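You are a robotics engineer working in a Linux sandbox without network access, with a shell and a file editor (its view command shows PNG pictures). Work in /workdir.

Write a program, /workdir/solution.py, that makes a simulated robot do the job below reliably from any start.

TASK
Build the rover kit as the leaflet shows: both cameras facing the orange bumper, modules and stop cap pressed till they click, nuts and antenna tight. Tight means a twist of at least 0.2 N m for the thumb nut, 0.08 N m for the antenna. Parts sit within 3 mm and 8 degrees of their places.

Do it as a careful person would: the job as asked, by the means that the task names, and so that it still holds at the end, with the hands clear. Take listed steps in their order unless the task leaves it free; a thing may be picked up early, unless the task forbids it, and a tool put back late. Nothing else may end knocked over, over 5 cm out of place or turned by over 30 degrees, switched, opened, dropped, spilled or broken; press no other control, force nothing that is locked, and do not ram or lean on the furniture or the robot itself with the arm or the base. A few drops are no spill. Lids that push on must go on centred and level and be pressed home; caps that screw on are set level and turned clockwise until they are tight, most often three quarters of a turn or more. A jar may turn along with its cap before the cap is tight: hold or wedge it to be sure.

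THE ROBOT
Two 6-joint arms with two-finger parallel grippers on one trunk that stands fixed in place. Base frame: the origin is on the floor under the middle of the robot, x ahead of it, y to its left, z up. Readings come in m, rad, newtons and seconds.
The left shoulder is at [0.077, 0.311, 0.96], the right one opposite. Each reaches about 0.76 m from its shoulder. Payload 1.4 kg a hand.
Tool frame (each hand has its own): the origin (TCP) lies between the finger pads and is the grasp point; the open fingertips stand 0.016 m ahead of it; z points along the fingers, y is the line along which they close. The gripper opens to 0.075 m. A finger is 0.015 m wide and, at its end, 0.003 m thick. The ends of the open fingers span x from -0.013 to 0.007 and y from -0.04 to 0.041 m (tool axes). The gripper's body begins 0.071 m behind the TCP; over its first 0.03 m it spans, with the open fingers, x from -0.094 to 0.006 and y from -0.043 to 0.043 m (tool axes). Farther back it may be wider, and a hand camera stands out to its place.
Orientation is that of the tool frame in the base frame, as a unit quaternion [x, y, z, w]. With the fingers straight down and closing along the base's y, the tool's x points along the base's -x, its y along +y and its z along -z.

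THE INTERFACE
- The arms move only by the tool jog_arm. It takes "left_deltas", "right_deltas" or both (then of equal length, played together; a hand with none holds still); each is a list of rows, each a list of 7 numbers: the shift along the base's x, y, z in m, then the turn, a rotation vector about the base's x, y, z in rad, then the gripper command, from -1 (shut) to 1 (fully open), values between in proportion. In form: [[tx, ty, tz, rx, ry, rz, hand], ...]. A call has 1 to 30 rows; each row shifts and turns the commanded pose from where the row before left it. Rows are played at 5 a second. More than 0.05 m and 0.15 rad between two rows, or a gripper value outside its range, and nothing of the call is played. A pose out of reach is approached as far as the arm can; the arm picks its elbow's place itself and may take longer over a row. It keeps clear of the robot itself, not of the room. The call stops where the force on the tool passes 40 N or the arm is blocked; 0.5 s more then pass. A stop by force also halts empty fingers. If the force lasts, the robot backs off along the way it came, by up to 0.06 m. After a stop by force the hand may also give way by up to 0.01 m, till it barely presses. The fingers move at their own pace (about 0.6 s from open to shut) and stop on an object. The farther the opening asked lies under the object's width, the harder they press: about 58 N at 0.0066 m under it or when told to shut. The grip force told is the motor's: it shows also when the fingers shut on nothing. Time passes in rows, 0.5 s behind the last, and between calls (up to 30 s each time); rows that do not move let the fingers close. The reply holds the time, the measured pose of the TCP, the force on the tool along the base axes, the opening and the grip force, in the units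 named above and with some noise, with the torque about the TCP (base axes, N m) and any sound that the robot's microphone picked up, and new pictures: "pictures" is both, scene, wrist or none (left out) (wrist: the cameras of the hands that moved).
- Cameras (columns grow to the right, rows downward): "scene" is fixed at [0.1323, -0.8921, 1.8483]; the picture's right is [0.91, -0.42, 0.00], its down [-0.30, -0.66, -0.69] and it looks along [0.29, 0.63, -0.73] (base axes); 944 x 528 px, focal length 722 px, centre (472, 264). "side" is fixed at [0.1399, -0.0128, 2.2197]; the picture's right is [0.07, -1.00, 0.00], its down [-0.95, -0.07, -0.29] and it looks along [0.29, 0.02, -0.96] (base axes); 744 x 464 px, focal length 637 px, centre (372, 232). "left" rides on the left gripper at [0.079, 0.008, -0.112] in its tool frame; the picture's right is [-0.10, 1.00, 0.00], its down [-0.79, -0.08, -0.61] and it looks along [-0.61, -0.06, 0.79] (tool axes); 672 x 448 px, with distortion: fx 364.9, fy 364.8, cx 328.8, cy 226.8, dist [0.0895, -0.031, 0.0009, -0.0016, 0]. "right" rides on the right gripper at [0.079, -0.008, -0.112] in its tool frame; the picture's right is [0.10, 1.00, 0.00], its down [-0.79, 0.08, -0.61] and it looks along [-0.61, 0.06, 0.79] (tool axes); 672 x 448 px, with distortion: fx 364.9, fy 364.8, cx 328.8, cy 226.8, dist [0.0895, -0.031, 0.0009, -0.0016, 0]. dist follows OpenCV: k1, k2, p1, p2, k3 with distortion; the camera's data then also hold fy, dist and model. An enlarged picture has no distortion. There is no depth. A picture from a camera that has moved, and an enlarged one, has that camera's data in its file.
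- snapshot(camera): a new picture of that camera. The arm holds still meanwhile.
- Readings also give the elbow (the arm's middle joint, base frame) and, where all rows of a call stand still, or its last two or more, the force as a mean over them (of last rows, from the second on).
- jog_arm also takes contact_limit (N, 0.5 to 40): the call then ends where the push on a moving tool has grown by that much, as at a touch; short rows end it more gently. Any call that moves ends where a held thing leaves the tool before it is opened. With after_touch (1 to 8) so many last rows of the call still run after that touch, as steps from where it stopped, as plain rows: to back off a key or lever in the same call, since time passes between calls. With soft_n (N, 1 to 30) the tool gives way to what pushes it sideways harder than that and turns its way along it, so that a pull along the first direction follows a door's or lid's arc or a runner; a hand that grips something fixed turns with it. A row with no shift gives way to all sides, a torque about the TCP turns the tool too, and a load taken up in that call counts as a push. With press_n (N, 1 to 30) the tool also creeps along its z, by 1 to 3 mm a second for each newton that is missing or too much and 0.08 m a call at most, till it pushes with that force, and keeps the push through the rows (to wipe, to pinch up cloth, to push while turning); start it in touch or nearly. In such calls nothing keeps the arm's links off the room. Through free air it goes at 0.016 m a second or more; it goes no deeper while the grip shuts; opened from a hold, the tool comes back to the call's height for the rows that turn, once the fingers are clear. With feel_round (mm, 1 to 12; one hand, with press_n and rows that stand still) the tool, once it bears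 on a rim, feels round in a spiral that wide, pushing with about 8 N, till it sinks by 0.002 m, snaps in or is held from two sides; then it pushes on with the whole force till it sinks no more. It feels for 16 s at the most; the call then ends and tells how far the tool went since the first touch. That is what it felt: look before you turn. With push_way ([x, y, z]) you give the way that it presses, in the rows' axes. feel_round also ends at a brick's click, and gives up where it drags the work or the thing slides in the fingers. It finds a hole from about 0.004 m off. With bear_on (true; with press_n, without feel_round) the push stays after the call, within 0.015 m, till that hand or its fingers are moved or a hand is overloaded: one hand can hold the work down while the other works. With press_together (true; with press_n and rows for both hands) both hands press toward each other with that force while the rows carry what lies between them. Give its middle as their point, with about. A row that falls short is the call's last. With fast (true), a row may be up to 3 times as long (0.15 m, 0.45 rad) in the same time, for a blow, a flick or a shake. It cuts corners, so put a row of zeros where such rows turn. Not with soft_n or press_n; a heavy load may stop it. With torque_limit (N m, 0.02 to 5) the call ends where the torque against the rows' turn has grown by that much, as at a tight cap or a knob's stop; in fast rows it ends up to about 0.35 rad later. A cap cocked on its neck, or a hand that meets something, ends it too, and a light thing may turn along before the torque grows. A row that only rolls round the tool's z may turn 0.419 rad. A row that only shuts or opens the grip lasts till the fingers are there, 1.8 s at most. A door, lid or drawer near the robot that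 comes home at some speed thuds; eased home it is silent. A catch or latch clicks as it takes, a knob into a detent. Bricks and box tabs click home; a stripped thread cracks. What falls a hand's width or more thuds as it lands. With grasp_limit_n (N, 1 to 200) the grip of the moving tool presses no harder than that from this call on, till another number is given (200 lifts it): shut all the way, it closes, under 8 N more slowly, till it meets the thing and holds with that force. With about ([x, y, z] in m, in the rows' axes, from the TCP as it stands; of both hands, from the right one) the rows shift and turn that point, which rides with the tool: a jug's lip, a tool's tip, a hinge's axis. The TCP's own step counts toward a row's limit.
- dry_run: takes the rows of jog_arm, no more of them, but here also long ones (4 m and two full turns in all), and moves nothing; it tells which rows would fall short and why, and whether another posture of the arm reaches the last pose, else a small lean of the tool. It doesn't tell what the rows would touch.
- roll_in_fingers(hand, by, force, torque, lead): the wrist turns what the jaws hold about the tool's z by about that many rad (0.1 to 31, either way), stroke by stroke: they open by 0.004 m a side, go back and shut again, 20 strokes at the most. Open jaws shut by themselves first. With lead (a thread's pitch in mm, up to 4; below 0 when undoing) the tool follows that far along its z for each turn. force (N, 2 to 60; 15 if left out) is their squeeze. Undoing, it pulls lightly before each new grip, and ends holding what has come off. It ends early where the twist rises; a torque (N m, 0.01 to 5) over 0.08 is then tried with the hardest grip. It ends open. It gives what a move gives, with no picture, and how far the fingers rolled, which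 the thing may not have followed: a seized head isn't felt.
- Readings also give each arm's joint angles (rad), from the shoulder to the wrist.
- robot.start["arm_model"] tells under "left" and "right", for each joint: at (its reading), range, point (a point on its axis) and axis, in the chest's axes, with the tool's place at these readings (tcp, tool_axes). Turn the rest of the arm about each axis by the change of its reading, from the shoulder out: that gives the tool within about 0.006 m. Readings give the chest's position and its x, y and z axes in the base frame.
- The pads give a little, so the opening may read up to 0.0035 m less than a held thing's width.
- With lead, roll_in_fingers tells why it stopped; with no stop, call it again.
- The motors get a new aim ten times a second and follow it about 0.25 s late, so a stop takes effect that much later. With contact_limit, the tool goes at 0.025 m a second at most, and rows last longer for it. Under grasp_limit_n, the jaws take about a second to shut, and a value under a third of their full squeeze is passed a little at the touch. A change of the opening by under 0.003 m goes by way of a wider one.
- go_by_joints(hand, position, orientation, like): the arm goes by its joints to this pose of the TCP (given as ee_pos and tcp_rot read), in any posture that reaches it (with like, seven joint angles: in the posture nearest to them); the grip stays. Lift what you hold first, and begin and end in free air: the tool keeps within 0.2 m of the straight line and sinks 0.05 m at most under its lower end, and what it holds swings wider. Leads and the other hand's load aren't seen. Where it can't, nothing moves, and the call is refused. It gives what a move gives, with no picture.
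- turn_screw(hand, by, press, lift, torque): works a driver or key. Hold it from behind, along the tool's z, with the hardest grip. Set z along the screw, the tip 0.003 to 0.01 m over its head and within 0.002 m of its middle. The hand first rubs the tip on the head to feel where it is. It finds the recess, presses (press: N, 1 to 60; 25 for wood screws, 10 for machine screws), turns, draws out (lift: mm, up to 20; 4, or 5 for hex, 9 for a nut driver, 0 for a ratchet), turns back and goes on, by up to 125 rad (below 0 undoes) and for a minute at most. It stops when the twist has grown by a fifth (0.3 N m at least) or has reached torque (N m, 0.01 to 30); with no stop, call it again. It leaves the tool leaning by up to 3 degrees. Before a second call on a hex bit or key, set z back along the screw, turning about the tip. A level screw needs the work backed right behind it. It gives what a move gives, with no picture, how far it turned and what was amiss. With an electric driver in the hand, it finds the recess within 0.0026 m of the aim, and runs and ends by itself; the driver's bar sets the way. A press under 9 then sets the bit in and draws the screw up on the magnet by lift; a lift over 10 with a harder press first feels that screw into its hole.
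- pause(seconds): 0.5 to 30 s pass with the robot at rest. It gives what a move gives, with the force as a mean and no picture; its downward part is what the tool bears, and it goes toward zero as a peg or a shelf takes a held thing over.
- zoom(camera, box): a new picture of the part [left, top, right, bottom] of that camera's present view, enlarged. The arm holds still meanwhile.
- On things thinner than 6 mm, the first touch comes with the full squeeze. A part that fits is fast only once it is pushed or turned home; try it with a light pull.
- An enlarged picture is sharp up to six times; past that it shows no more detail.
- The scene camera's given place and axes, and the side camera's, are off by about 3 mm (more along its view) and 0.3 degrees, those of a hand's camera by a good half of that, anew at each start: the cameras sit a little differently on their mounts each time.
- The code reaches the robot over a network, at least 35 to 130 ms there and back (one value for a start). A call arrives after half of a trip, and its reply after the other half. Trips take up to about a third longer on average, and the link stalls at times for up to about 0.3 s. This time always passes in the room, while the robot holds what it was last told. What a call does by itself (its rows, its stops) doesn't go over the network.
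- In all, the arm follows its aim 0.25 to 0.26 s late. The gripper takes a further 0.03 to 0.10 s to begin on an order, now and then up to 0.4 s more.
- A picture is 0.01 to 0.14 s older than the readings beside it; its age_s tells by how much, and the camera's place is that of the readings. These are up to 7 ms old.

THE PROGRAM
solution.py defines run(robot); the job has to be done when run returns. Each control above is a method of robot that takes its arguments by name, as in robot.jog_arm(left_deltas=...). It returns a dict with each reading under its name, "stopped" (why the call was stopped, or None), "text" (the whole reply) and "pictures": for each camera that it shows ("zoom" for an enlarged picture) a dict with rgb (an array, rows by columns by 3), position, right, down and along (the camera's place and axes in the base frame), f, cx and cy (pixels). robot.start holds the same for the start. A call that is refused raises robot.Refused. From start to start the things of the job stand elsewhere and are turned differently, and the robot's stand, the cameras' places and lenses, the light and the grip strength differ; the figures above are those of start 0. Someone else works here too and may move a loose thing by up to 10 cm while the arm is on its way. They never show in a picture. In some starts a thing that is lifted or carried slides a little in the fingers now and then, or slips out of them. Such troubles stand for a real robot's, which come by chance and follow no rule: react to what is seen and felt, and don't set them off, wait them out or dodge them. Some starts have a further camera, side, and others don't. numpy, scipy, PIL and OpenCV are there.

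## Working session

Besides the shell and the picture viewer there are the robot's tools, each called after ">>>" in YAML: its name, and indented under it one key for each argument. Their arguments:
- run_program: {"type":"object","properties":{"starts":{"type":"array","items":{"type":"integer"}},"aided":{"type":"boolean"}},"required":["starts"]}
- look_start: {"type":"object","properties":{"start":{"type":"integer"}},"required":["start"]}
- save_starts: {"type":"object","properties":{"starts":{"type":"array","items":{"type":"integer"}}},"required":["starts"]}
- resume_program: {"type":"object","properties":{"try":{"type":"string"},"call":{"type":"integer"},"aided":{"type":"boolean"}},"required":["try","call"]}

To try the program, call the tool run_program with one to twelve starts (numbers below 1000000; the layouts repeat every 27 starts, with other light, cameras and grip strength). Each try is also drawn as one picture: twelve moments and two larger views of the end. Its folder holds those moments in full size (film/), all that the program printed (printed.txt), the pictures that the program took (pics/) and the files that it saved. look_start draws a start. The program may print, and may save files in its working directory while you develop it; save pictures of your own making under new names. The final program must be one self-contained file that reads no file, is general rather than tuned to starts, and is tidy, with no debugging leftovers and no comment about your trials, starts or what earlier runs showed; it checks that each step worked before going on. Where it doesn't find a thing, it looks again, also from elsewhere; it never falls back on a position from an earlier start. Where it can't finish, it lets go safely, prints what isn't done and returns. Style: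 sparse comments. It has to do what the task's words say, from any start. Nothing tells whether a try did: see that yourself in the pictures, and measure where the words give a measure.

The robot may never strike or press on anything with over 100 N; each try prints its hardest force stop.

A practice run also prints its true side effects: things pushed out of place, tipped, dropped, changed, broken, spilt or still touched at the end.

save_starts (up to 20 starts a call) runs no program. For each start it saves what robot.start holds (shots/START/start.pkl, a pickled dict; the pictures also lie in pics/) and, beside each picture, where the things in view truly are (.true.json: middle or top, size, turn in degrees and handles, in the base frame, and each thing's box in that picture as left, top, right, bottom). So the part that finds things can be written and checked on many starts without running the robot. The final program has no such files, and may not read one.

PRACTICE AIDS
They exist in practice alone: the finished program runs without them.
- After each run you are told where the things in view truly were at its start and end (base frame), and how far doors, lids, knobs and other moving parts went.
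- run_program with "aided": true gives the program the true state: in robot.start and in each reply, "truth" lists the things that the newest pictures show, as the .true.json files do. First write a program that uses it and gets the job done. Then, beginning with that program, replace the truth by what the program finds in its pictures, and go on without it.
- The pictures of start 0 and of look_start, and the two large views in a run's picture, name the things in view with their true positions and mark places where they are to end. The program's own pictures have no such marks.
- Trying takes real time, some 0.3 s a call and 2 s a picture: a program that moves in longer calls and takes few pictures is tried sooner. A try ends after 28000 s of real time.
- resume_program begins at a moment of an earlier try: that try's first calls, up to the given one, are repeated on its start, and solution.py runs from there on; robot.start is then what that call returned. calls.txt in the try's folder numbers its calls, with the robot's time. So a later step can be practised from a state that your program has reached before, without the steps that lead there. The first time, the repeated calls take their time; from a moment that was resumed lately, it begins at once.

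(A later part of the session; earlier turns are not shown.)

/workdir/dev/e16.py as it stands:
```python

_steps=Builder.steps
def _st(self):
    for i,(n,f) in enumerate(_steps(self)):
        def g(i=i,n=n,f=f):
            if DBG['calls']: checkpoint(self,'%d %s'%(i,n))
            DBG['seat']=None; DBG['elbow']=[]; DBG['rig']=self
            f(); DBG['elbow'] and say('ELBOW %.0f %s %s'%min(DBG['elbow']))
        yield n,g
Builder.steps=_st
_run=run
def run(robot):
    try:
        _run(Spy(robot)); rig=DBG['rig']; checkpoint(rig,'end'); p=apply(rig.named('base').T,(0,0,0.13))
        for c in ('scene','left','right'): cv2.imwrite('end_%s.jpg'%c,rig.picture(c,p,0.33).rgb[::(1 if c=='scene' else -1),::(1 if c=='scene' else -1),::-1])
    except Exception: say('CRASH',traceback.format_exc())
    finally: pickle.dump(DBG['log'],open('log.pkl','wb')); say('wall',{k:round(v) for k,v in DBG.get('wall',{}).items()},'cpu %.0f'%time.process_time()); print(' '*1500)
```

```bash
cd /workdir && wc -l src/*.py && grep -n "doubt" src/*.py | head; cat dev/mockall.sh dev/ms.sh dev/mk.sh; diff -r dev/src_034 src
```

```text
   360 src/a_geom.py
    82 src/b_models.py
   347 src/c_vision.py
   209 src/d_arm.py
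   219 src/e_rig.py
   202 src/f_grips.py
   327 src/g_find.py
   528 src/h_work.py
   162 src/i_job.py
  2436 total
src/a_geom.py:163:    def doubt(self, frame, other):
#!/bin/bash
# mockall.sh starts...
cd /workdir; cat src/[a-y]_*.py dev/tail.py dev/e16.py > /tmp/mock_src.py
export OMP_NUM_THREADS=1 OPENBLAS_NUM_THREADS=1 SRC=/tmp/mock_src.py
echo "$@" | tr ' ' '\n' | xargs -P 2 -I{} sh -c 'python3 dev/mock.py {} > /tmp/mock_{}.txt 2>&1'
#!/bin/bash
for s in "$@"; do echo "######## $s"; grep -E "====|PLAN|ARC|> |ELBOW|FAIL|CRASH|Error|reach|REACH|way|not " /tmp/mock_$s.txt | grep -v "checkpoint\|>>" | cut -c1-100 | sed -E 's/^[0-9]+\/[0-9]+ +//; s/ [0-9.]+s$//; s/PLAN [a-z ]+ ([01])/\1/; s/==== ([0-9]+) (...).*/| \1\2/; s/ELBOW (-?[0-9]+) .*\/(.*)/e\1(\2)/; s/left/l/; s/right/r/; s/ tilt / t/; s/ head / h/' | tr '\n' ' '; echo; done
#!/bin/bash
cd /workdir; cat src/[a-y]_*.py dev/tail.py "${@/#/dev/}" > solution.py; python3 -m py_compile solution.py; date
diff -r dev/src_034/a_geom.py src/a_geom.py
5c5
< from itertools import islice
---
> from itertools import islice, takewhile
diff -r dev/src_034/d_arm.py src/d_arm.py
201,202c201,205
<         miss = gap(forward(self.aimed)[0], forward(self.q)[0])
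<         self.offset = np.clip(self.offset + np.interp(self.q[2], (-1.05, -0.75), (0.15, 0.45)) * miss, -MOST_OFF, MOST_OFF)
---
>         miss = np.interp(self.q[2], (-1.05, -0.75), (0.15, 0.45)) * gap(forward(self.aimed)[0], forward(self.q)[0])
>         if self.jolted:
>             self.order, self.jolted = displaced(self.order, 2 * miss), self.q[2] < -0.9
>         else:
>             self.offset = np.clip(self.offset + miss, -MOST_OFF, MOST_OFF)
204,205c207,209
<     def stopped(self):
<         self.order, self.offset, self.lead = forward(self.q)[0], np.zeros(6), np.zeros(6)
---
>     def stopped(self, jolted=False):
>         """The commanded pose is now the measured one; only roughly so if the arm has sprung back or swung on."""
>         self.order, self.offset, self.lead, self.jolted = forward(self.q)[0], np.zeros(6), np.zeros(6), jolted
diff -r dev/src_034/e_rig.py src/e_rig.py
100c100
<                         hand.stopped()
---
>                         hand.stopped('torque' not in self.stop)
diff -r dev/src_034/g_find.py src/g_find.py
14,15c14,15
< # The grey deck hardly stands out against its own shadow, so less of its outline has to show.
< FAINT = {'top deck': 1.22}
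---
> # The grey deck and the white mast hardly stand out, so less of their outline has to show.
> FAINT = {'top deck': 1.22, 'mast': 1.17}
214a215,219
>     def screened(self, point):
>         """Whether an arm is in the scene camera's line of sight."""
>         line = np.linspace(point, self.cameras['scene'].frame.T[:3, 3], 150)
>         return any(b.model.distance(apply(inv(b.T), line), 0.03) < 0.02 for hand in self.hands for b in hand.shape())
> 
231c236,237
<                 views = [self.picture(camera, point, 2 * part.model.radius + 0.05) for camera in ('scene', hand.side)]
---
>                 cameras = (hand.side,) if self.screened(point) else ('scene', hand.side)
>                 views = [self.picture(camera, point, 2 * part.model.radius + 0.05) for camera in cameras]
diff -r dev/src_034/h_work.py src/h_work.py
410c410
<         for force in (4, 6, 8, 10, 12, 15):
---
>         for force in (4, 6, 8, 9, 10, 12, 15):
diff -r dev/src_034/i_job.py src/i_job.py
133a134,138
>         if hand.held:
>             path = steps(hand.T, shifted(hand.T, (BENCH - part.T[2, 3]) * UP), 0.003)
>             self.follow(hand, [hand.T, *takewhile(lambda T: self.room(hand, T) > 0, path)], down(0))
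>             self.release(hand, None)
>             self.rise(hand)
137,139c142,147
<             if hand.held:
<                 self.put_away(hand)
<             with suppress(Failed):
---
>             with suppress(Failed, self.robot.Refused):
>                 if hand.held:
>                     self.put_away(hand)
>                 elif hand.grip == 0:
>                     self.grip(hand, opening(hand.width))
>             with suppress(Failed, self.robot.Refused):
```

```bash
cd /workdir && cat src/a_geom.py src/b_models.py
```

```text
"""Builds the rover kit: edge models are fitted to the pictures, and parts are set by sight and by feel."""
import re
from contextlib import suppress
from functools import cached_property, lru_cache
from itertools import islice, takewhile

import cv2
import numpy as np
from scipy.sparse.csgraph import dijkstra
from scipy.spatial import ConvexHull
from scipy.spatial.distance import cdist
from scipy.spatial.transform import Rotation

MM = 0.001
DEG = np.pi / 180
UP = np.array([0.0, 0.0, 1.0])
BENCH = 0.74


# ---------------------------------------------------------------- poses

def turn(v):
    x, y, z = v
    a = np.sqrt(x * x + y * y + z * z)
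    K = np.array([[0, -z, y], [z, 0, -x], [-y, x, 0]])
    if a < 1e-9:
        return np.eye(3) + K
    return np.eye(3) + np.sin(a) / a * K + (1 - np.cos(a)) / a ** 2 * K @ K


def rotvec(R):
    return Rotation.from_matrix(R).as_rotvec()


def pose(p=(0, 0, 0), R=None):
    T = np.eye(4)
    T[:3, 3] = p
    if R is not None:
        T[:3, :3] = R
    return T


def flat(x, y, z, yaw=0.0):
    return pose((x, y, z), turn((0, 0, yaw)))


def inv(T):
    return pose(-T[:3, :3].T @ T[:3, 3], T[:3, :3].T)


def twist(d):
    return pose(d[:3], turn(d[3:]))


def untwist(T):
    return np.r_[T[:3, 3], rotvec(T[:3, :3])]


def apply(T, P):
    return np.asarray(P) @ T[:3, :3].T + T[:3, 3]


def shifted(T, d):
    return pose(T[:3, 3] + d, T[:3, :3])


def swung(T, centre, v):
    """T turned by the rotation vector v about a point."""
    return pose(centre, turn(v)) @ pose(-np.asarray(centre)) @ T


def between(A, B, s):
    return pose(A[:3, 3] + s * (B[:3, 3] - A[:3, 3]), turn(s * rotvec(B[:3, :3] @ A[:3, :3].T)) @ A[:3, :3])


def yaw_of(T):
    return np.arctan2(T[1, 0] - T[0, 1], T[0, 0] + T[1, 1])


def lean_of(T):
    return np.arccos(np.clip(T[2, 2], -1, 1))


def wrap(a, period=2 * np.pi):
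    return (a + period / 2) % period - period / 2


def unit(v):
    return v / np.maximum(np.linalg.norm(v, axis=-1, keepdims=True), 1e-12)


def spread(side, up, lean, yaw):
    """Standard deviations of a pose, from mm and degrees."""
    return np.array([side * MM, side * MM, up * MM, lean * DEG, lean * DEG, yaw * DEG])


def adjoint(T):
    A = np.zeros((6, 6))
    A[:3, :3] = A[3:, 3:] = T[:3, :3]
    A[:3, 3:] = np.cross(T[:3, 3], T[:3, :3].T).T
    return A


class Frame:
    def __init__(self, local=None, parent=None):
        self.local = np.eye(4) if local is None else local
        self.parent = parent
        self.gain = np.eye(6)

    @property
    def T(self):
        return self.local if self.parent is None else self.parent.T @ self.local

    def chain(self):
        return [self] + (self.parent.chain() if self.parent else [])

    def put(self, T):
        self.local = T if self.parent is None else inv(self.parent.T) @ T

    def nudge(self, d):
        self.local = self.local @ twist(d)


class Body(Frame):
    def __init__(self, name, model, local=None, parent=None):
        super().__init__(local, parent)
        self.name, self.model = name, model


class Belief:
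    """One joint Gaussian over the errors of all frames: cameras, arms and parts."""

    def __init__(self):
        self.frames, self.P = [], np.zeros((0, 0))

    def at(self, frame):
        if frame not in self.frames:
            self.frames.append(frame)
            self.P = np.pad(self.P, (0, 6))
        i = 6 * self.frames.index(frame)
        return slice(i, i + 6)

    def loosen(self, frame, sigma, keep=1.0, axes=None):
        s = self.at(frame)
        self.P[s] *= keep
        self.P[:, s] *= keep
        self.widen([frame], np.diag(sigma) if axes is None else adjoint(inv(frame.T) @ axes) * sigma)

    def widen(self, frames, A):
        """Adds independent errors; each column tells how one of them moves the frames."""
        s = np.r_[tuple(self.at(f) for f in frames)]
        self.P[np.ix_(s, s)] += A @ A.T

    def relative(self, frame, other):
        """Maps the errors of all frames to that of one frame as seen from another."""
        A, back = np.zeros((6, len(self.P))), inv(frame.T)
        for sign, end in ((1, frame), (-1, other)):
            for f in end.chain() if end else []:
                if f in self.frames:
                    A[:, self.at(f)] += sign * adjoint(back @ f.T) @ f.gain
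        return A

    def doubt(self, frame, other):
        A = self.relative(frame, other)
        return np.sqrt(np.maximum(np.diag(A @ self.P @ A.T), 0))

    def attach(self, frame, parent):
        s, A, T = self.at(frame), self.relative(frame, parent), frame.T
        self.P[s] = A @ self.P
        self.P[:, s] = self.P @ A.T
        frame.parent = parent
        frame.put(T)

    def nudge(self, step):
        for frame, d in zip(self.frames, step.reshape(-1, 6)):
            frame.nudge(d)

    def know(self, frame, local, sigma):
        """Takes in that the frame has this place on its parent, within sigma along its own axes."""
        s = self.at(frame)
        K = self.P[:, s] @ np.linalg.inv(self.P[s, s] + np.diag(sigma ** 2))
        self.nudge(K @ untwist(inv(frame.local) @ local))
        self.P = self.P - K @ self.P[s]
        self.P = (self.P + self.P.T) / 2

    def save(self):
        return self.P.copy(), [(f, dict(vars(f))) for f in self.frames]

    def restore(self, saved):
        self.P, self.frames = saved[0].copy(), [f for f, _ in saved[1]]
        for f, state in saved[1]:
            vars(f).update(state)


# ---------------------------------------------------------------- models (given in mm)

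class Solid:
    def __init__(self, corners, colour):
        self.corners = np.asarray(corners, float) * MM
        hull = ConvexHull(self.corners)
        self.planes = hull.equations[np.unique(hull.equations.round(6), axis=0, return_index=True)[1]]
        self.rims = [np.delete(face, k) for i, face in enumerate(hull.simplices) for k, j in enumerate(hull.neighbors[i])
                     if i < j and hull.equations[i, :3] @ hull.equations[j, :3] < 0.9999]
        self.middle = (self.corners.min(0) + self.corners.max(0)) / 2
        self.radius = np.linalg.norm(self.corners - self.middle, axis=1).max()
        self.tone = np.full(3, np.nan) if colour is None else tone_of(np.array(colour, np.float32))


def tone_of(rgb):
    return np.log(rgb.astype(np.float32) + 14)


class Model:
    """Convex solids that hide things, with the edges that a camera may see."""

    def __init__(self):
        self.solids, self.cones = [], []
        self.points, self.ways = np.zeros((0, 3)), np.zeros((0, 3))

    def hull(self, corners, colour):
        self.solids.append(Solid(corners, colour))
        self.corners = np.vstack([s.corners for s in self.solids])
        self.middle = (self.corners.min(0) + self.corners.max(0)) / 2
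        self.radius = np.linalg.norm(self.corners - self.middle, axis=1).max()
        return self

    @cached_property
    def skin(self):
        """Points along the edges of the solids."""
        lines = [s.corners[pair] for s in self.solids for pair in s.rims]
        points = np.vstack([np.linspace(a, b, int(np.linalg.norm(b - a) / (3.5 * MM)) + 2) for a, b in lines])
        return points[np.unique(np.round(points / (2.5 * MM)), axis=0, return_index=True)[1]]

    def distance(self, points, most):
        points = points[np.all((points > self.corners.min(0) - most) & (points < self.corners.max(0) + most), 1)]
        for s in self.solids if len(points) else []:
            near = points[((points - s.middle) ** 2).sum(1) < (s.radius + max(most, 0)) ** 2]
            if len(near):
                most = min(most, (near @ s.planes[:, :3].T + s.planes[:, 3]).max(1).min())
        return most

    def edge(self, points, ways):
        self.points = np.vstack([self.points, points * MM])
        self.ways = np.vstack([self.ways, unit(ways)])

    def line(self, a, b):
        a, b = np.array(a, float), np.array(b, float)
        n = max(1, int(np.linalg.norm(b - a) / 2 - 0.3))
        self.edge(a + (np.arange(n)[:, None] + 1) / (n + 1) * (b - a), np.tile(b - a, (n, 1)))

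    def loop(self, corners):
        for a, b in zip(corners, corners[1:] + corners[:1]):
            self.line(a, b)

    def arc(self, x, y, z, r, start=0, end=360):
        n = max(16, int(r * (end - start) * DEG / 2))
        a = (start + (np.arange(n) + 0.5) / n * (end - start)) * DEG
        c, s = np.cos(a), np.sin(a)
        self.edge(np.c_[x + r * c, y + r * s, z + 0 * a], np.c_[-s, c, 0 * a])

    def lens(self, x, y, z, r):
        a = np.linspace(0, 2 * np.pi, max(16, int(np.pi * r)), endpoint=False)
        self.edge(np.c_[x + r * np.cos(a), y + 0 * a, z + r * np.sin(a)], np.c_[-np.sin(a), 0 * a, np.cos(a)])

    def prism(self, outline, low, high, colour, edges='lhs'):
        for mark, z in (('l', low), ('h', high)):
            if mark in edges:
                self.loop([(x, y, z) for x, y in outline])
        if 's' in edges:
            for x, y in outline:
                self.line((x, y, low), (x, y, high))
        return self.hull([(x, y, z) for x, y in outline for z in (low, high)], colour)

    def box(self, x, y, long, wide, low, high, colour, edges='lhs'):
        return self.prism(oblong(x, y, long, wide), low, high, colour, edges)

    def tray(self, x, y, long, wide, wall, low, high, colour):
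        for s in (-1, 1):
            self.box(x + s * (long - wall) / 2, y, wall, wide, low, high, colour, '')
            self.box(x, y + s * (wide - wall) / 2, long, wall, low, high, colour, '')
        for less in (0, 2 * wall):
            for z in (low, high):
                self.loop([(a, b, z) for a, b in oblong(x, y, long - less, wide - less)])
        for a, b in oblong(x, y, long, wide):
            self.line((a, b, low), (a, b, high))
        return self

    def drum(self, x, y, r, low, high, colour, edges='lhs', top=None):
        top = r if top is None else top
        a = np.arange(0, 2 * np.pi, np.pi / (24 if r > 40 else 10))
        for mark, z, radius in (('l', low, r), ('h', high, top)):
            if mark in edges:
                self.arc(x, y, z, radius)
        if 's' in edges:
            self.cones.append(np.array([x, y, r, top, low, high]) * MM)
        return self.hull(np.vstack([np.c_[x + k * np.cos(a), y + k * np.sin(a), z + 0 * a]
                                    for k, z in ((r, low), (top, high))]), colour)

    def outline(self, eye):
        """Edge points and directions, with the silhouettes of round solids as seen from eye."""
        points, ways = [self.points], [self.ways]
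        for x, y, r, top, low, high in self.cones:
            n = max(1, int((high - low) / (2 * MM) - 0.3))
            s = (np.arange(n) + 1) / (n + 1)
            at_eye = r + (top - r) * (eye[2] - low) / (high - low)
            c = at_eye / max(np.hypot(eye[0] - x, eye[1] - y), 1e-9)
            if abs(c) < 1:
                for side in (-1, 1):
                    a = np.arctan2(eye[1] - y, eye[0] - x) + side * np.arccos(c)
                    A = np.array([x + r * np.cos(a), y + r * np.sin(a), low])
                    B = np.array([x + top * np.cos(a), y + top * np.sin(a), high])
                    points.append(A + s[:, None] * (B - A))
                    ways.append(np.tile(unit(B - A), (n, 1)))
        return np.vstack(points), np.vstack(ways)


def oblong(x, y, long, wide):
    return [(x + a * long / 2, y + b * wide / 2) for a, b in ((-1, -1), (1, -1), (1, 1), (-1, 1))]


def cast(bodies, eye, rays, inset=0.0):
    """Distance to the first solid along each ray, its tone and its number (-1: none)."""
    depth = np.full(len(rays), np.inf)
    tone = np.full((len(rays), 3), np.nan)
    which = np.full(len(rays), -1)
    for b, body in enumerate(bodies):
        T = body.T
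        o, local = (eye - T[:3, 3]) @ T[:3, :3], rays @ T[:3, :3]
        m = body.model.middle - o
        if not np.any(m @ m - (local @ m) ** 2 < body.model.radius ** 2):
            continue
        for s, solid in enumerate(body.model.solids):
            m = solid.middle - o
            k = np.flatnonzero(m @ m - (local @ m) ** 2 < solid.radius ** 2)
            if not len(k):
                continue
            rate = local[k] @ solid.planes[:, :3].T
            rate[np.abs(rate) < 1e-12] = 1e-12
            t = -(solid.planes[:, :3] @ o + solid.planes[:, 3] + inset) / rate
            enter, leave = np.where(rate < 0, t, -np.inf).max(1), np.where(rate > 0, t, np.inf).min(1)
            hit = (enter < leave) & (enter > 0) & (enter < depth[k])
            k = k[hit]
            depth[k], tone[k], which[k] = enter[hit], solid.tone, 100 * b + s
    return depth, tone, which


def clearance(movers, others, most=0.02):
    """The least distance between two sets of bodies, up to most."""
    others = [(b.model, b.T) for b in others]
    for body in movers:
        a, back = body.model, inv(body.T)
        for b, T in others:
            T = back @ T
            if np.linalg.norm(apply(T, b.middle) - a.middle) < a.radius + b.radius + most:
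                most = b.distance(apply(inv(T), a.skin), most)
                if b.radius < 0.25:
                    most = a.distance(apply(T, b.skin), most)
    return most


BLACK, SLATE, WOOD, GREEN = (44, 46, 42), (81, 86, 81), (166, 140, 87), (140, 155, 125)
BRASS, ORANGE, BLUE, RED = (135, 105, 28), (175, 95, 30), (38, 68, 125), (155, 47, 38)
YELLOW, LEAF, WHITE, FINGER = (185, 160, 33), (52, 110, 63), (185, 190, 172), (52, 53, 47)
SILVER = (150, 154, 139)

POSTS = ((-74, -22), (74, -22), (0, 78))
POST_TOP = 160
MASS = {'driver': 0.035, 'battery': 0.105, 'short spacer': 0.012, 'plywood deck': 0.135, 'stereo camera': 0.075, 'computer': 0.08,
        'long spacer': 0.02, 'top deck': 0.17, 'nut': 0.03, 'stop cap': 0.01, 'lidar': 0.08, 'antenna': 0.015, 'mast': 0.03}


def base_model():
    m = Model().drum(0, 0, 97.5, 16.4, 48.3, BLACK).tray(0, -35, 77, 45.4, 2.9, 48.3, 58.5, BLACK)
    m.box(0, 30, 31.3, 7.4, 48.3, 56.2, BLACK)
    rim = [(100.5 * np.cos(a), 100.5 * np.sin(a)) for a in np.linspace(-152, -28, 13) * DEG]
    m.prism(rim, 20.1, 40.5, ORANGE, '')
    for z in (20.1, 40.5):
        m.arc(0, 0, z, 100.5, -152, -28)
    for x, y in rim[::12]:
        m.line((x, y, 20.1), (x, y, 40.5))
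    for x, y in POSTS:
        m.drum(x, y, 3.93, 48.3, 144, None, 's').drum(x, y, 3.8, 144, 157.5, None, 's')
        m.drum(x, y, 3.8, 157.5, POST_TOP, None, 'h', 2.5)
    return m


def deck_model(colour):
    m = Model().prism([(99.9 * np.cos(a), 99.9 * np.sin(a)) for a in (np.arange(8) + 0.5) * np.pi / 4], 0.1, 4.7, colour, 'lh')
    for x, y in POSTS:
        m.arc(x, y, 4.7, 4.6)
    return m


def kit_models():
    ply = deck_model(WOOD).tray(0, 20, 84, 58, 2.9, 4.7, 16.7, BLACK).box(0, -63.8, 23.4, 7.6, 4.7, 11.6, BLACK)
    top = deck_model(SLATE).drum(0, -40, 13.8, 4.7, 15.7, BLACK).drum(0, 26, 6.9, 4.7, 12, BLACK)
    top.tray(-46, 40, 21.5, 21.5, 2.9, 4.7, 22.4, BLACK)
    top.drum(46, 40, 4.8, 4.7, 8.4, BRASS).drum(46, 40, 2.35, 8.4, 16, BRASS, 'hs')
    short, long = Model().drum(0, 0, 8.85, 0, 36, BLUE), Model().drum(0, 0, 8.85, 0, 50, None)
    short.arc(0, 0, 36, 4.3)
    long.arc(0, 0, 50, 4.3)
    nut = Model().drum(0, 0, 7.75, 0, 5.6, BRASS, 'ls').drum(0, 0, 12.6, 5.6, 16, BRASS)
    nut.arc(0, 0, 16, 3.9)
    stereo = Model().box(0, 0, 87.4, 23.4, 0.3, 25.7, SILVER).box(0, -12, 82, 0.6, 3.8, 22.2, BLACK, '')
    stereo.loop([(x, -12.3, z) for x, z in oblong(0, 13, 82, 18.4)])
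    for x, r in ((-29.2, 6), (0, 3.3), (29.2, 6)):
        stereo.lens(x, -12.7, 13, r)
    mast = Model().box(0, 0, 13.4, 13.4, 0, 83, None, 'ls').box(0, 0, 39.4, 21.5, 83, 100.5, WHITE)
    mast.lens(0, -11.5, 91.5, 6.5)
    antenna = Model().drum(0, 0, 8.2, 0, 10.6, BRASS).drum(0, 0, 8.2, 10.6, 34, BLACK, 's')
    antenna.drum(0, 0, 8.2, 34, 39.5, BLACK, 's', 4.9).drum(0, 0, 4.9, 39.5, 87.5, BLACK, 'hs', 3.7)
    lidar = Model().drum(0, 0, 26.7, 0, 20, BLACK).drum(0, 0, 23.8, 20, 29.7, BLACK, 's').drum(0, 0, 25.2, 29.7, 36.1, BLUE)
    return {
        'base': base_model(), 'plywood deck': ply, 'top deck': top, 'short spacer': short, 'long spacer': long,
        'nut': nut, 'stereo camera': stereo, 'mast': mast, 'antenna': antenna, 'lidar': lidar,
        'battery': Model().box(0, 0, 68, 36, 1, 25, YELLOW),
        'computer': Model().box(0, 0, 74.2, 48.2, 0.9, 25.1, LEAF),
        'driver': Model().box(0, 0, 49.4, 33.4, 0.3, 15.5, RED).box(0, 0, 26, 22, 15.5, 25, None, ''),
        'stop cap': Model().drum(0, 0, 10.6, 0, 11.8, YELLOW, 'ls').drum(0, 0, 14.6, 11.8, 20.5, RED, 'ls')
        .drum(0, 0, 14.6, 20.5, 22, RED, '', 10).drum(0, 0, 10, 22, 23, RED, '', 2),
        'rack': Model().box(0, 0, 374.3, 51.6, 0, 8, WOOD).tray(161.5, 0, 20.5, 20.5, 3, 8, 22.5, WOOD),
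        'bars': Model().box(-45, 0, 9, 118, 0, 16, None, '').box(45, 0, 9, 118, 0, 16, None, ''),
    }


@lru_cache(None)
def gripper_model(opening, tips=True):
    m = Model()
    for s in (-1, 1):
        def at(x, y, z):
            return x, s * (opening / MM / 2 + y), z
        waist = [at(x, y, -12) for x in (7, -31) for y in (1, 7)]
        root = [at(x, y, -42) for x in (7, -60) for y in (2.3, 19.5)]
        if tips:
            m.hull([at(x, y, 16.5) for x in (7, -6) for y in (0, 3)] + waist, FINGER)
        m.hull(waist + root, FINGER)
        m.hull(root + [at(x, y, z) for x in (7, -94) for y in (3, 27) for z in (-54, -72)], FINGER)
    m.box(-44, 0, 102, 87, -87, -64, FINGER, '').drum(-44, 0, 29, -215, -87, FINGER, '')
    camera = [(87 + 0.79 * a + 0.61 * b, y, -122.3 + 0.61 * a - 0.79 * b) for a, b in oblong(0, 0, 23, 23) for y in (-21, 21)]
    return m.box(30, 0, 100, 26, -130, -120, FINGER, '').hull(camera, FINGER)
```

```bash
cd /workdir && (timeout 400 dev/mockall.sh 0; dev/ms.sh 0; tail -5 /tmp/mock_0.txt)
```

```text
######## 0
| 1bas e-24(shift_base) | 2dri 1.00 l t44 h18 e-36(rise) | 3bat 1.00 l t44 h-4 e-6(rise) | 4sho 0.72 r t58 h16 e-45(align) | 5sho 0.81 l t44 h-17 e-28(align) | 6sho 0.81 l t44 h-23 e-32(align) | 7ply 0.37 l t52 h3 > RELAY e-19(pick) | 8ste CRASH Traceback (most recent call last): IndexError: list index out of range 
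IndexError: list index out of range

198/192 wall {'jog_arm': 0, 'pause': 0, 'zoom': 0} cpu 18
                                                                                                                                                                                                                                                                                                                                                                                                                                                                                                                                                                                                                                                                                                                                                                                                                                                                                                                                                                                                                                                                                                                                                                                                                                                                                                                                                                                                                                                                                                                                                            
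sim 191.50000000000009 calls 139 pics 59 cpu 18.113551139831543
```

```bash
cd /workdir && grep -n -A25 "CRASH" /tmp/mock_0.txt | cut -c1-200; sed -n 195,262p src/g_find.py
```

```text
37:198/192 CRASH Traceback (most recent call last):
38-  File "/workdir/solution.py", line 2604, in run
39-  File "/workdir/solution.py", line 2430, in run
40-    return im
41-            ^
42-  File "/workdir/solution.py", line 2598, in g
43-    finally: pickle.dump(DBG['log'],open('log.pkl','wb')); say('wall',{k:round(v) for k,v in DBG.get('wall',{}).items()},'cpu %.0f'%time.process_time()); print(' '*1500)
44-            ^^^
45-  File "/workdir/solution.py", line 2387, in <lambda>
46-    yield fit_on('top deck')
47-    
48-  File "/workdir/solution.py", line 2370, in install
49-    def seated(self, part, seat):
50-                    ^^^^^^^^^^^^^
51-  File "/workdir/solution.py", line 2248, in mount
52-    part.put(shifted(part.T, -(self.off(part, seat)[2] + 0.012) * UP))
53-                            ~~~~~~~~~~~~~~~~~~~~~~~~~~~~~~~~~~~~^~~
54-  File "/workdir/solution.py", line 2101, in fetch
55-    if hand is None:
56-        ^^^^^^^^^^^^
57-  File "/workdir/solution.py", line 2478, in g
58-    cv2.imwrite('v%04d.jpg'%views[0].number,ims[0][::-1,::-1,::-1]); say('  calibrate',hand.side,'v%d'%views[0].number,' '.join('%s %.2f/%d'%(b.name[:5],*s) for b,s in zip(bodies,sup) if s[1]>25))
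59-              ^^^^^^^^^^^^^^^^^^^^^^
60-  File "/workdir/solution.py", line 2580, in _inspect
61-    _seated=Builder.seated
62-    
            self.belief.restore(start)
            if count > 40 and share < DIM:
                if part.name != 'base' or self.track([camera], part, point, 0.3, spread(2, 0, 0, 1.5)) < SEEN:
                    self.confirm(part, camera, views, point, 0.16)

    def spot(self, part, places, hand=None):
        """Looks for a part at these places (parent, pose on it), with the scene camera or from a hand."""
        for parent, local in places:
            point = apply(local if parent is None else parent.T @ local, part.model.middle)
            if hand is None or self.overlook(hand, point, 15, 0.26):
                start, free = self.belief.save(), float(parent is not None)
                part.parent, part.local = parent, local
                self.belief.loosen(part, spread(0.5, 0.3, 0.2, 0.3), keep=0)
                view = self.picture(hand.side if hand else 'scene', point, self.size_of(part))
                share = self.match([view], part, spread(1.5, free, free, 0 if part.name in ROUND else 1.5))
                if share > SEEN and paint(view, part, self.scene()) > 0.25:
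                    return True
                self.belief.restore(start)
        return False

    def screened(self, point):
        """Whether an arm is in the scene camera's line of sight."""
        line = np.linspace(point, self.cameras['scene'].frame.T[:3, 3], 150)
        return any(b.model.distance(apply(inv(b.T), line), 0.03) < 0.02 for hand in self.hands for b in hand.shape())

    def inspect(self, part, poses, slack=0.05):
        """Tries these poses in views from several sides and keeps the best, or else the first; gives whether it fits."""
        point, scores, share = apply(poses[0], part.model.middle), 0.03 * np.eye(len(poses))[0], 0
        hand = self.left if point[1] > 0 else self.right

        def trial(T):
            self.belief.restore(start)
            part.parent, part.local = None, T
            spins = part.name in ROUND and abs(T[2, 2]) > 0.99
            self.belief.loosen(part, spread(5, 4 * slack, 7 * slack, 0 if spins else 10), keep=0, axes=pose(point))
            share = support(fit(self.belief, views, [part], self.scene(), 2400))[0]
            share *= min(paint(view, part, self.scene()) for view in views) > 0.25
            return share + 0.03 * sum(prints(view, part, self.scene()) for view in views), share, part.T, self.belief.save()

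        for swing in (0, 35, -30):
            if self.overlook(hand, point, swing, 0.22, (38, 30, 46, 55)):
                cameras = (hand.side,) if self.screened(point) else ('scene', hand.side)
                views = [self.picture(camera, point, 2 * part.model.radius + 0.05) for camera in cameras]
                start = self.belief.save()
                gains, shares, poses, beliefs = zip(*map(trial, poses))
                scores = scores + gains
                best = int(np.argmax(scores))
                share = shares[best]
                self.belief.restore(beliefs[best] if share > SEEN else start)
                if share < DIM or all(s < scores[best] - 0.08 or np.abs(gap(T, poses[best])).max() < 0.1 for s, T in zip(scores, poses)):
                    break
        if part.name in TWO_WAYS and part.T[1, 0] > 0:
            self.belief.loosen(part, spread(1.5, 1, 1, 1.5), keep=0)
            part.local = part.local @ flat(0, 0, 0, np.pi)
        return share > SEEN

    def askew(self, part, near):
        """Looks for a part that has toppled, leans against something or lies on the rover."""
        base, wide = self.named('base'), self.picture('scene', near, 0.45)
        roof = max(b.T[2, 3] + z * MM for b in self.parts for name, z in ROOFS if b.name == name and base in b.chain())
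        places = [T for level in (BENCH, roof) for T in candidates([wide], part.name, [b for b in self.scene() if b is not part], level, -1, 3)
                  if np.linalg.norm((T[:3, 3] - near)[:2]) < 0.25 and (level == BENCH or np.linalg.norm(gap(T, base.T)[:2]) < 0.1)]
        return any(self.inspect(part, laid(part, T, [(0, lean) for lean in LEANS] + postures(part.name)), 1) for T in places)

    def recover(self, part, places):
        """Finds a lost part: where it was last thought to be, at these places, or wherever it has got to."""
        self.fallen = part
        self.stand_aside()
```

```bash
cd /workdir && cat dev/e16.py; cat dev/tail.py | head -150
```

```text
_steps=Builder.steps
def _st(self):
    for i,(n,f) in enumerate(_steps(self)):
        def g(i=i,n=n,f=f):
            if DBG['calls']: checkpoint(self,'%d %s'%(i,n))
            DBG['seat']=None; DBG['elbow']=[]; DBG['rig']=self
            f(); DBG['elbow'] and say('ELBOW %.0f %s %s'%min(DBG['elbow']))
        yield n,g
Builder.steps=_st
_run=run
def run(robot):
    try:
        _run(Spy(robot)); rig=DBG['rig']; checkpoint(rig,'end'); p=apply(rig.named('base').T,(0,0,0.13))
        for c in ('scene','left','right'): cv2.imwrite('end_%s.jpg'%c,rig.picture(c,p,0.33).rgb[::(1 if c=='scene' else -1),::(1 if c=='scene' else -1),::-1])
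    except Exception: say('CRASH',traceback.format_exc())
    finally: pickle.dump(DBG['log'],open('log.pkl','wb')); say('wall',{k:round(v) for k,v in DBG.get('wall',{}).items()},'cpu %.0f'%time.process_time()); print(' '*1500)

# ======== development helpers
import sys, traceback, pickle, time, base64, zlib
np.set_printoptions(precision=1,suppress=True,linewidth=200)
DBG=dict(calls=0,n=0,log=[],t=0,quiet=False)
def draw(view,edges,gamma=0.7):
    im=(255*(view.rgb/255.)**gamma).astype(np.uint8)
    for e in edges:
        if e.view is not view or not len(e): continue
        for uv,w in zip(e.place(),e.support()):
            cv2.circle(im,tuple(int(x) for x in uv*16),12,(0,255,255) if w>0.4 else (255,0,255),-1,cv2.LINE_AA,4)
    return im
def mm(d): return ' '.join('%.1f'%x for x in np.r_[d[:3]/MM,d[3:]/DEG])
def say(*a): print('%d/%.0f'%(DBG['calls'],DBG['t']),*a)
_fit=fit
def fit(belief,views,bodies,scene,*a,**k):
    edges=_fit(belief,views,bodies,scene,*a,**k); DBG['edges']=edges; DBG.setdefault('fits',[]).append(([draw(v,edges) for v in views],views,edges,[support(edges,b) for b in bodies],list(bodies),support(edges)[0]))
    return edges
def save_fit(part=None,share=None):
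    fits=DBG.pop('fits',[])
    if not fits: return ''
    ims,views,edges,sup,bodies,whole=fits[-1] if part is None else min(fits,key=lambda f:abs(min(f[3][f[4].index(part)][0],f[5]+0.25)-share/FAINT.get(part.name,1)))
    for im,v in zip(ims,views):
        if v.frame.parent is not None: im=im[::-1,::-1]
        cv2.imwrite('v%04d.jpg'%v.number,im[...,::-1],[cv2.IMWRITE_JPEG_QUALITY,85])
    return 'v%s x%d all %.2f '%([v.number for v in views],len(fits),whole)+' '.join('%s %.2f/%d'%(b.name[:5],*s) for b,s in zip(bodies,sup) if s[1]>12 and (b is part or b.name=='base' or s[0]<0.5))
class Spy:
    def __init__(s,robot): s.robot=robot; s.start=robot.start; s.Refused=robot.Refused
    def __getattr__(s,name):
        def call(**k):
            t0=time.time(); r=getattr(s.robot,name)(**k); W=DBG.setdefault('wall',{}); W[name]=W.get(name,0)+time.time()-t0; DBG['calls']+=1; DBG['t']=r.get('time',DBG['t'])
            if name!='zoom': DBG['reply']=r
            extra=[l for l in r.get('text','').split('\n') if l.startswith('heard') or 'out of reach' in l or (name!='zoom' and l and l.split(':')[0] not in r and not l.startswith('stops so far'))]
            if extra or r.get('stopped'): say('   >>',name,extra,r.get('stopped') or '')
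            return r
        return call
def wrap_method(cls,name,before=None,after=None):
    f=getattr(cls,name)
    def g(self,*a,**k):
        x=before(self,*a,**k) if before else None
        r=f(self,*a,**k)
        if after: after(self,r,x,*a,**k)
        return r
    setattr(cls,name,g)
def _number(self,r,x,*a): r.number=DBG['calls']
wrap_method(Rig,'picture',after=_number)
def _track(self,r,x,hands,part,*a,**k):
    s=DBG.get('seat'); say('  track',save_fit(part,r),'| moved',mm(gap(x,part.T)),*(('deck %.1f'%(rotvec(self.loose_deck(part).local[:3,:3])[0]/DEG),) if self.loose_deck(part) else ()),*(('| off',mm(gap(s.T,part.T))) if s is not None and np.linalg.norm(gap(s.T,part.T)[:2])<0.03 else ()))
wrap_method(Finder,'track',lambda self,hands,part,*a,**k:(DBG.pop('fits',0),part.T)[1],_track)
wrap_method(Finder,'spot',after=lambda self,r,x,part,places,hand=None:say('  spot',part.name,hand and hand.side,r))
def _confirm(self,r,x,part,camera,*a):
    fits=DBG.pop('fits',[]); t=[]
    for ims,views,edges,sup,bodies,whole in fits:
        v=views[0]; sh=support(edges) if False else (sum(a*b for a,b in sup)/max(1,sum(b for a,b in sup)),sum(b for a,b in sup)); t.append((sh[0],v.number,sh[1],ims[0]))
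    for n in {x[1] for x in t}: cv2.imwrite('v%04d.jpg'%n,max((x for x in t if x[1]==n),key=lambda x:x[0])[3][...,::-1],[cv2.IMWRITE_JPEG_QUALITY,85])
    say('  confirm',part.name,camera,r,'at %.0f %.0f %.0f yaw %.0f |'%(*(part.T[:3,3]*1000),yaw_of(part.T)/DEG),' '.join('v%d:%.2f/%d'%(x[1],x[0],x[2]) for x in t))
wrap_method(Finder,'confirm',lambda *a:DBG.pop('fits',0),_confirm)
def _cal(self,r,x,hand):
    for ims,views,edges,sup,bodies,whole in DBG.pop('fits',[]):
        cv2.imwrite('v%04d.jpg'%views[0].number,ims[0][::-1,::-1,::-1]); say('  calibrate',hand.side,'v%d'%views[0].number,' '.join('%s %.2f/%d'%(b.name[:5],*s) for b,s in zip(bodies,sup) if s[1]>25))
    say('  offsets',hand.flange.offsets/DEG)
wrap_method(Finder,'calibrate',lambda *a:DBG.pop('fits',0),_cal)
def _survey(self,r,x):
    for b in self.parts: say('PART',b.name,'%.1f %.1f %.1f %.1f'%(*(b.T[:3,3]*1000),yaw_of(b.T)/DEG))
wrap_method(Finder,'survey',after=_survey)
wrap_method(Planner,'arc',after=lambda self,r,x,hand,part,T:say('ARC',hand.side,len(r),*(('%.0f..%.0f tilt %.0f'%(heading_of(r[0])/DEG,heading_of(r[-1])/DEG,tilt_of(r[0])),) if r else ())))
for _n in ('rake','stow','relay','drag','tap','level','screw','find','set_down','recover','review'): wrap_method(Worker,_n,(lambda n:lambda self,*a,**k:say('>',n.upper()))(_n))
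wrap_method(Builder,'shift_base',after=lambda self,r,x,goal,low:say('base off',mm(gap(goal,self.named('base').T)),'at',mm(np.r_[goal[:3,3],0,0,0])[:-18]))
def _follow(self,r,x,hand,path,push=None,**k):
    F=None if push is None else np.broadcast_to(push,(len(path),6))[-1]
    DBG['log'].append(dict(side=hand.side,q0=x[0],order0=x[1],q=hand.q,order=hand.order,lead=hand.lead,push=F,held=hand.held and hand.held.name,n=len(path),ok=r,offset=x[2],aimed=hand.aimed))
    if not DBG['quiet']: say('   ',hand.side[0],'move n',len(path),'err',mm(gap(path[-1],hand.T)),*(() if push is None else ('push',F[:3],'F',DBG['reply'][hand.side+'_contact_force'],'M',DBG['reply'][hand.side+'_moment'])),'w %.1f e %.0f'%(hand.width*1000,hand.q[2]/DEG))
    DBG.setdefault('elbow',[]).append((hand.q[2]/DEG,hand.side[0],sys._getframe(2).f_code.co_name+'/'+sys._getframe(3).f_code.co_name))
wrap_method(Rig,'follow',lambda self,hand,*a,**k:(hand.q,hand.order,hand.offset),_follow)
wrap_method(Rig,'grip',after=lambda self,r,x,hand,*a,**k:say('   ',hand.side[0],'grip w %.1f'%(hand.width*1000),DBG['reply'][hand.side+'_finger_force']))
def tilt_of(T): return np.arccos(-T[2,2])/DEG
wrap_method(Planner,'plan',lambda *a,**k:time.process_time(),lambda self,r,x,part,*a,**k:sys._getframe(2).f_code.co_name=='fetch' and say('PLAN',part.name,'%.2f'%r[0],*((r[1].side,'tilt %.0f head %.0f'%(tilt_of(r[2]),heading_of(r[2])/DEG)) if r[1] else ()),'%.1fs'%(time.process_time()-x)))
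def _carry(self,hand,part,seat,*a): DBG['seat']=seat
wrap_method(Worker,'carry',_carry)
wrap_method(Rig,'route',lambda *a:time.process_time(),lambda self,r,x,hand,goal,width,margin:(r is None or time.process_time()-x>4) and say('    route',hand.side,margin,r and len(r),'%.1fs'%(time.process_time()-x)))
def known_world(rig,W,side=1.0):
    M=kit_models()
    for n,T in W:
        b=Body(n,M[n],np.array(T)); rig.parts.append(b); rig.belief.loosen(b,spread(side,0.05,0.02,0 if n in ROUND else 0.7))
        if 'deck' in n:
            b=Body('bars',M['bars'],shifted(np.array(T),-0.016*UP)); rig.parts.append(b)
def part(rig,n,i=0): return [b for b in rig.parts if b.name==n][i]
def state(rig,h,tag=''):
    r=DBG['reply']; s=h.side
    say(tag,'tool',mm(np.r_[h.T[:3,3],0,0,0])[:-12],'F',r[s+'_contact_force'],'M',r[s+'_moment'],'w',r[s+'_grip_width'],r[s+'_finger_force'],'lead',mm(gap(forward(h.q)[0],h.order)),r['stopped'])
# checkpoints
import io, types
def _reg():
    return {k:v for k,v in globals().items() if isinstance(v,type) and v.__module__==__name__}
class _P(pickle.Pickler):
    def persistent_id(s,o):
        if isinstance(o,type) and o.__name__ in _reg() and _reg()[o.__name__] is o: return ('class',o.__name__)
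        if isinstance(o,Model): return ('model',s.names.get(id(o)))
        if isinstance(o,Spy): return ('robot',0)
class _U(pickle.Unpickler):
    def persistent_load(s,p): return {'class':lambda n:_reg()[n],'model':lambda n:s.M.get(n) or gripper_model(0.075),'robot':lambda n:s.robot}[p[0]](p[1])
def checkpoint(rig,tag):
    f=io.BytesIO(); p=_P(f,4); p.names={id(m):n for n,m in rig.models.items()}
    p.dump((rig.__dict__,DBG['calls'],tag))
    open('ck_%04d.pkl'%DBG['calls'],'wb').write(zlib.compress(f.getvalue())); say('==== checkpoint',tag)
    pickle.dump(DBG['log'],open('log.pkl','wb'))
def restore(cls,robot,text):
    u=_U(io.BytesIO(zlib.decompress(base64.b85decode(text)))); u.M=kit_models(); u.robot=robot
    d,DBG['calls'],tag=u.load(); rig=cls.__new__(cls); rig.__dict__.update(d)
    for h in rig.hands: h.tool.model=gripper_model(round(h.width,3))
    return rig,tag
T0=time.time(); GUARD=20000
def script(robot,stages,cls=None):
    cls=cls or Worker; robot=Spy(robot); names=[n for n,_ in stages]
    if 'CK' in globals(): rig,tag=restore(cls,robot,CK); stages=stages[names.index(tag):]
    else: rig=cls(robot)
    try:
        for n,f in stages:
            if DBG['calls']: checkpoint(rig,n)
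            DBG['seat']=None; DBG['elbow']=[]
            if time.time()-T0>GUARD and n[0].isdigit(): say('TIME GUARD'); continue
            try: f(rig); DBG['elbow'] and say('ELBOW %.0f %s %s'%min(DBG['elbow']))
            except Failed as e:
                if not n[0].isdigit() or int(n.split()[0])<15 or any(h.held for h in rig.hands): raise
                say('FAILED (going on)',e)
    except Failed as e: say('FAILED',e)
    except Exception: say('CRASH',traceback.format_exc())
    finally: pickle.dump(DBG['log'],open('log.pkl','wb')); say('wall',{k:round(v) for k,v in DBG.get('wall',{}).items()},'cpu %.0f'%time.process_time()); print(' '*1500)

_paint=paint
def paint(view,body,*a,**k):
    r=_paint(view,body,*a,**k); c=sys._getframe(1).f_code.co_name
    c!='<genexpr>' and say('    paint',c,'v%s'%getattr(view,'number','?'),'%.2f'%r); return r
def _match(self,r,x,views,part,*a,**k):
    if sys._getframe(2).f_code.co_name=='spot': say('  spotfit',save_fit(part,r),'%.2f'%r,'| moved',mm(gap(x,part.T)))
wrap_method(Finder,'match',lambda self,views,part,*a,**k:(sys._getframe(2).f_code.co_name=='spot' and DBG.pop('fits',0),part.T)[1],_match)
wrap_method(Finder,'askew',lambda self,*a:say('> ASKEW'),lambda self,r,x,part,near:say('  askew',r,save_fit(),'at %.0f %.0f %.0f yaw %.0f lean %.0f'%(*(part.T[:3,3]*1000),yaw_of(part.T)/DEG,lean_of(part.T)/DEG)))
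_prints=prints
def prints(view,body,scene):
    r=_prints(view,body,scene); DBG.setdefault('prints',[]).append((view.number,r,lean_of(body.T)/DEG,np.degrees(np.arctan2(body.T[1,0],body.T[0,0])))); return r
def _inspect(self,r,x,part,poses,*a):
    fits=DBG.pop('fits',[]); P=DBG.pop('prints',[]); n=len(poses)
    for k in range(0,len(fits),n):
        F=fits[k:k+n]; Q=P[2*k:2*k+2*n]; sc=[f[5]+0.03*(Q[2*i][1]+Q[2*i+1][1]) for i,f in enumerate(F)]; o=np.argsort(sc)[::-1]
        for im,v in zip(F[o[0]][0],F[o[0]][1]): cv2.imwrite('v%04d.jpg'%v.number,(im[::-1,::-1] if v.frame.parent is not None else im)[...,::-1],[cv2.IMWRITE_JPEG_QUALITY,85])
        say('  inspect v%d'%F[0][1][1].number,' '.join('[%d l%.0f h%.0f] %.2f%+.1f%+.1f'%(i,*Q[2*i][2:],F[i][5],Q[2*i][1],Q[2*i+1][1]) for i in o[:5]))
    say('> INSPECT',part.name,r,'at %.0f %.0f %.0f head %.0f lean %.0f'%(*(apply(part.T,part.model.middle)*1000),np.degrees(np.arctan2(part.T[1,0],part.T[0,0])),lean_of(part.T)/DEG))
wrap_method(Finder,'inspect',lambda *a:(DBG.pop('fits',0),DBG.pop('prints',0)),_inspect)
def _pick(self,hand,part,G,width):
    f=sys._getframe(2)
```

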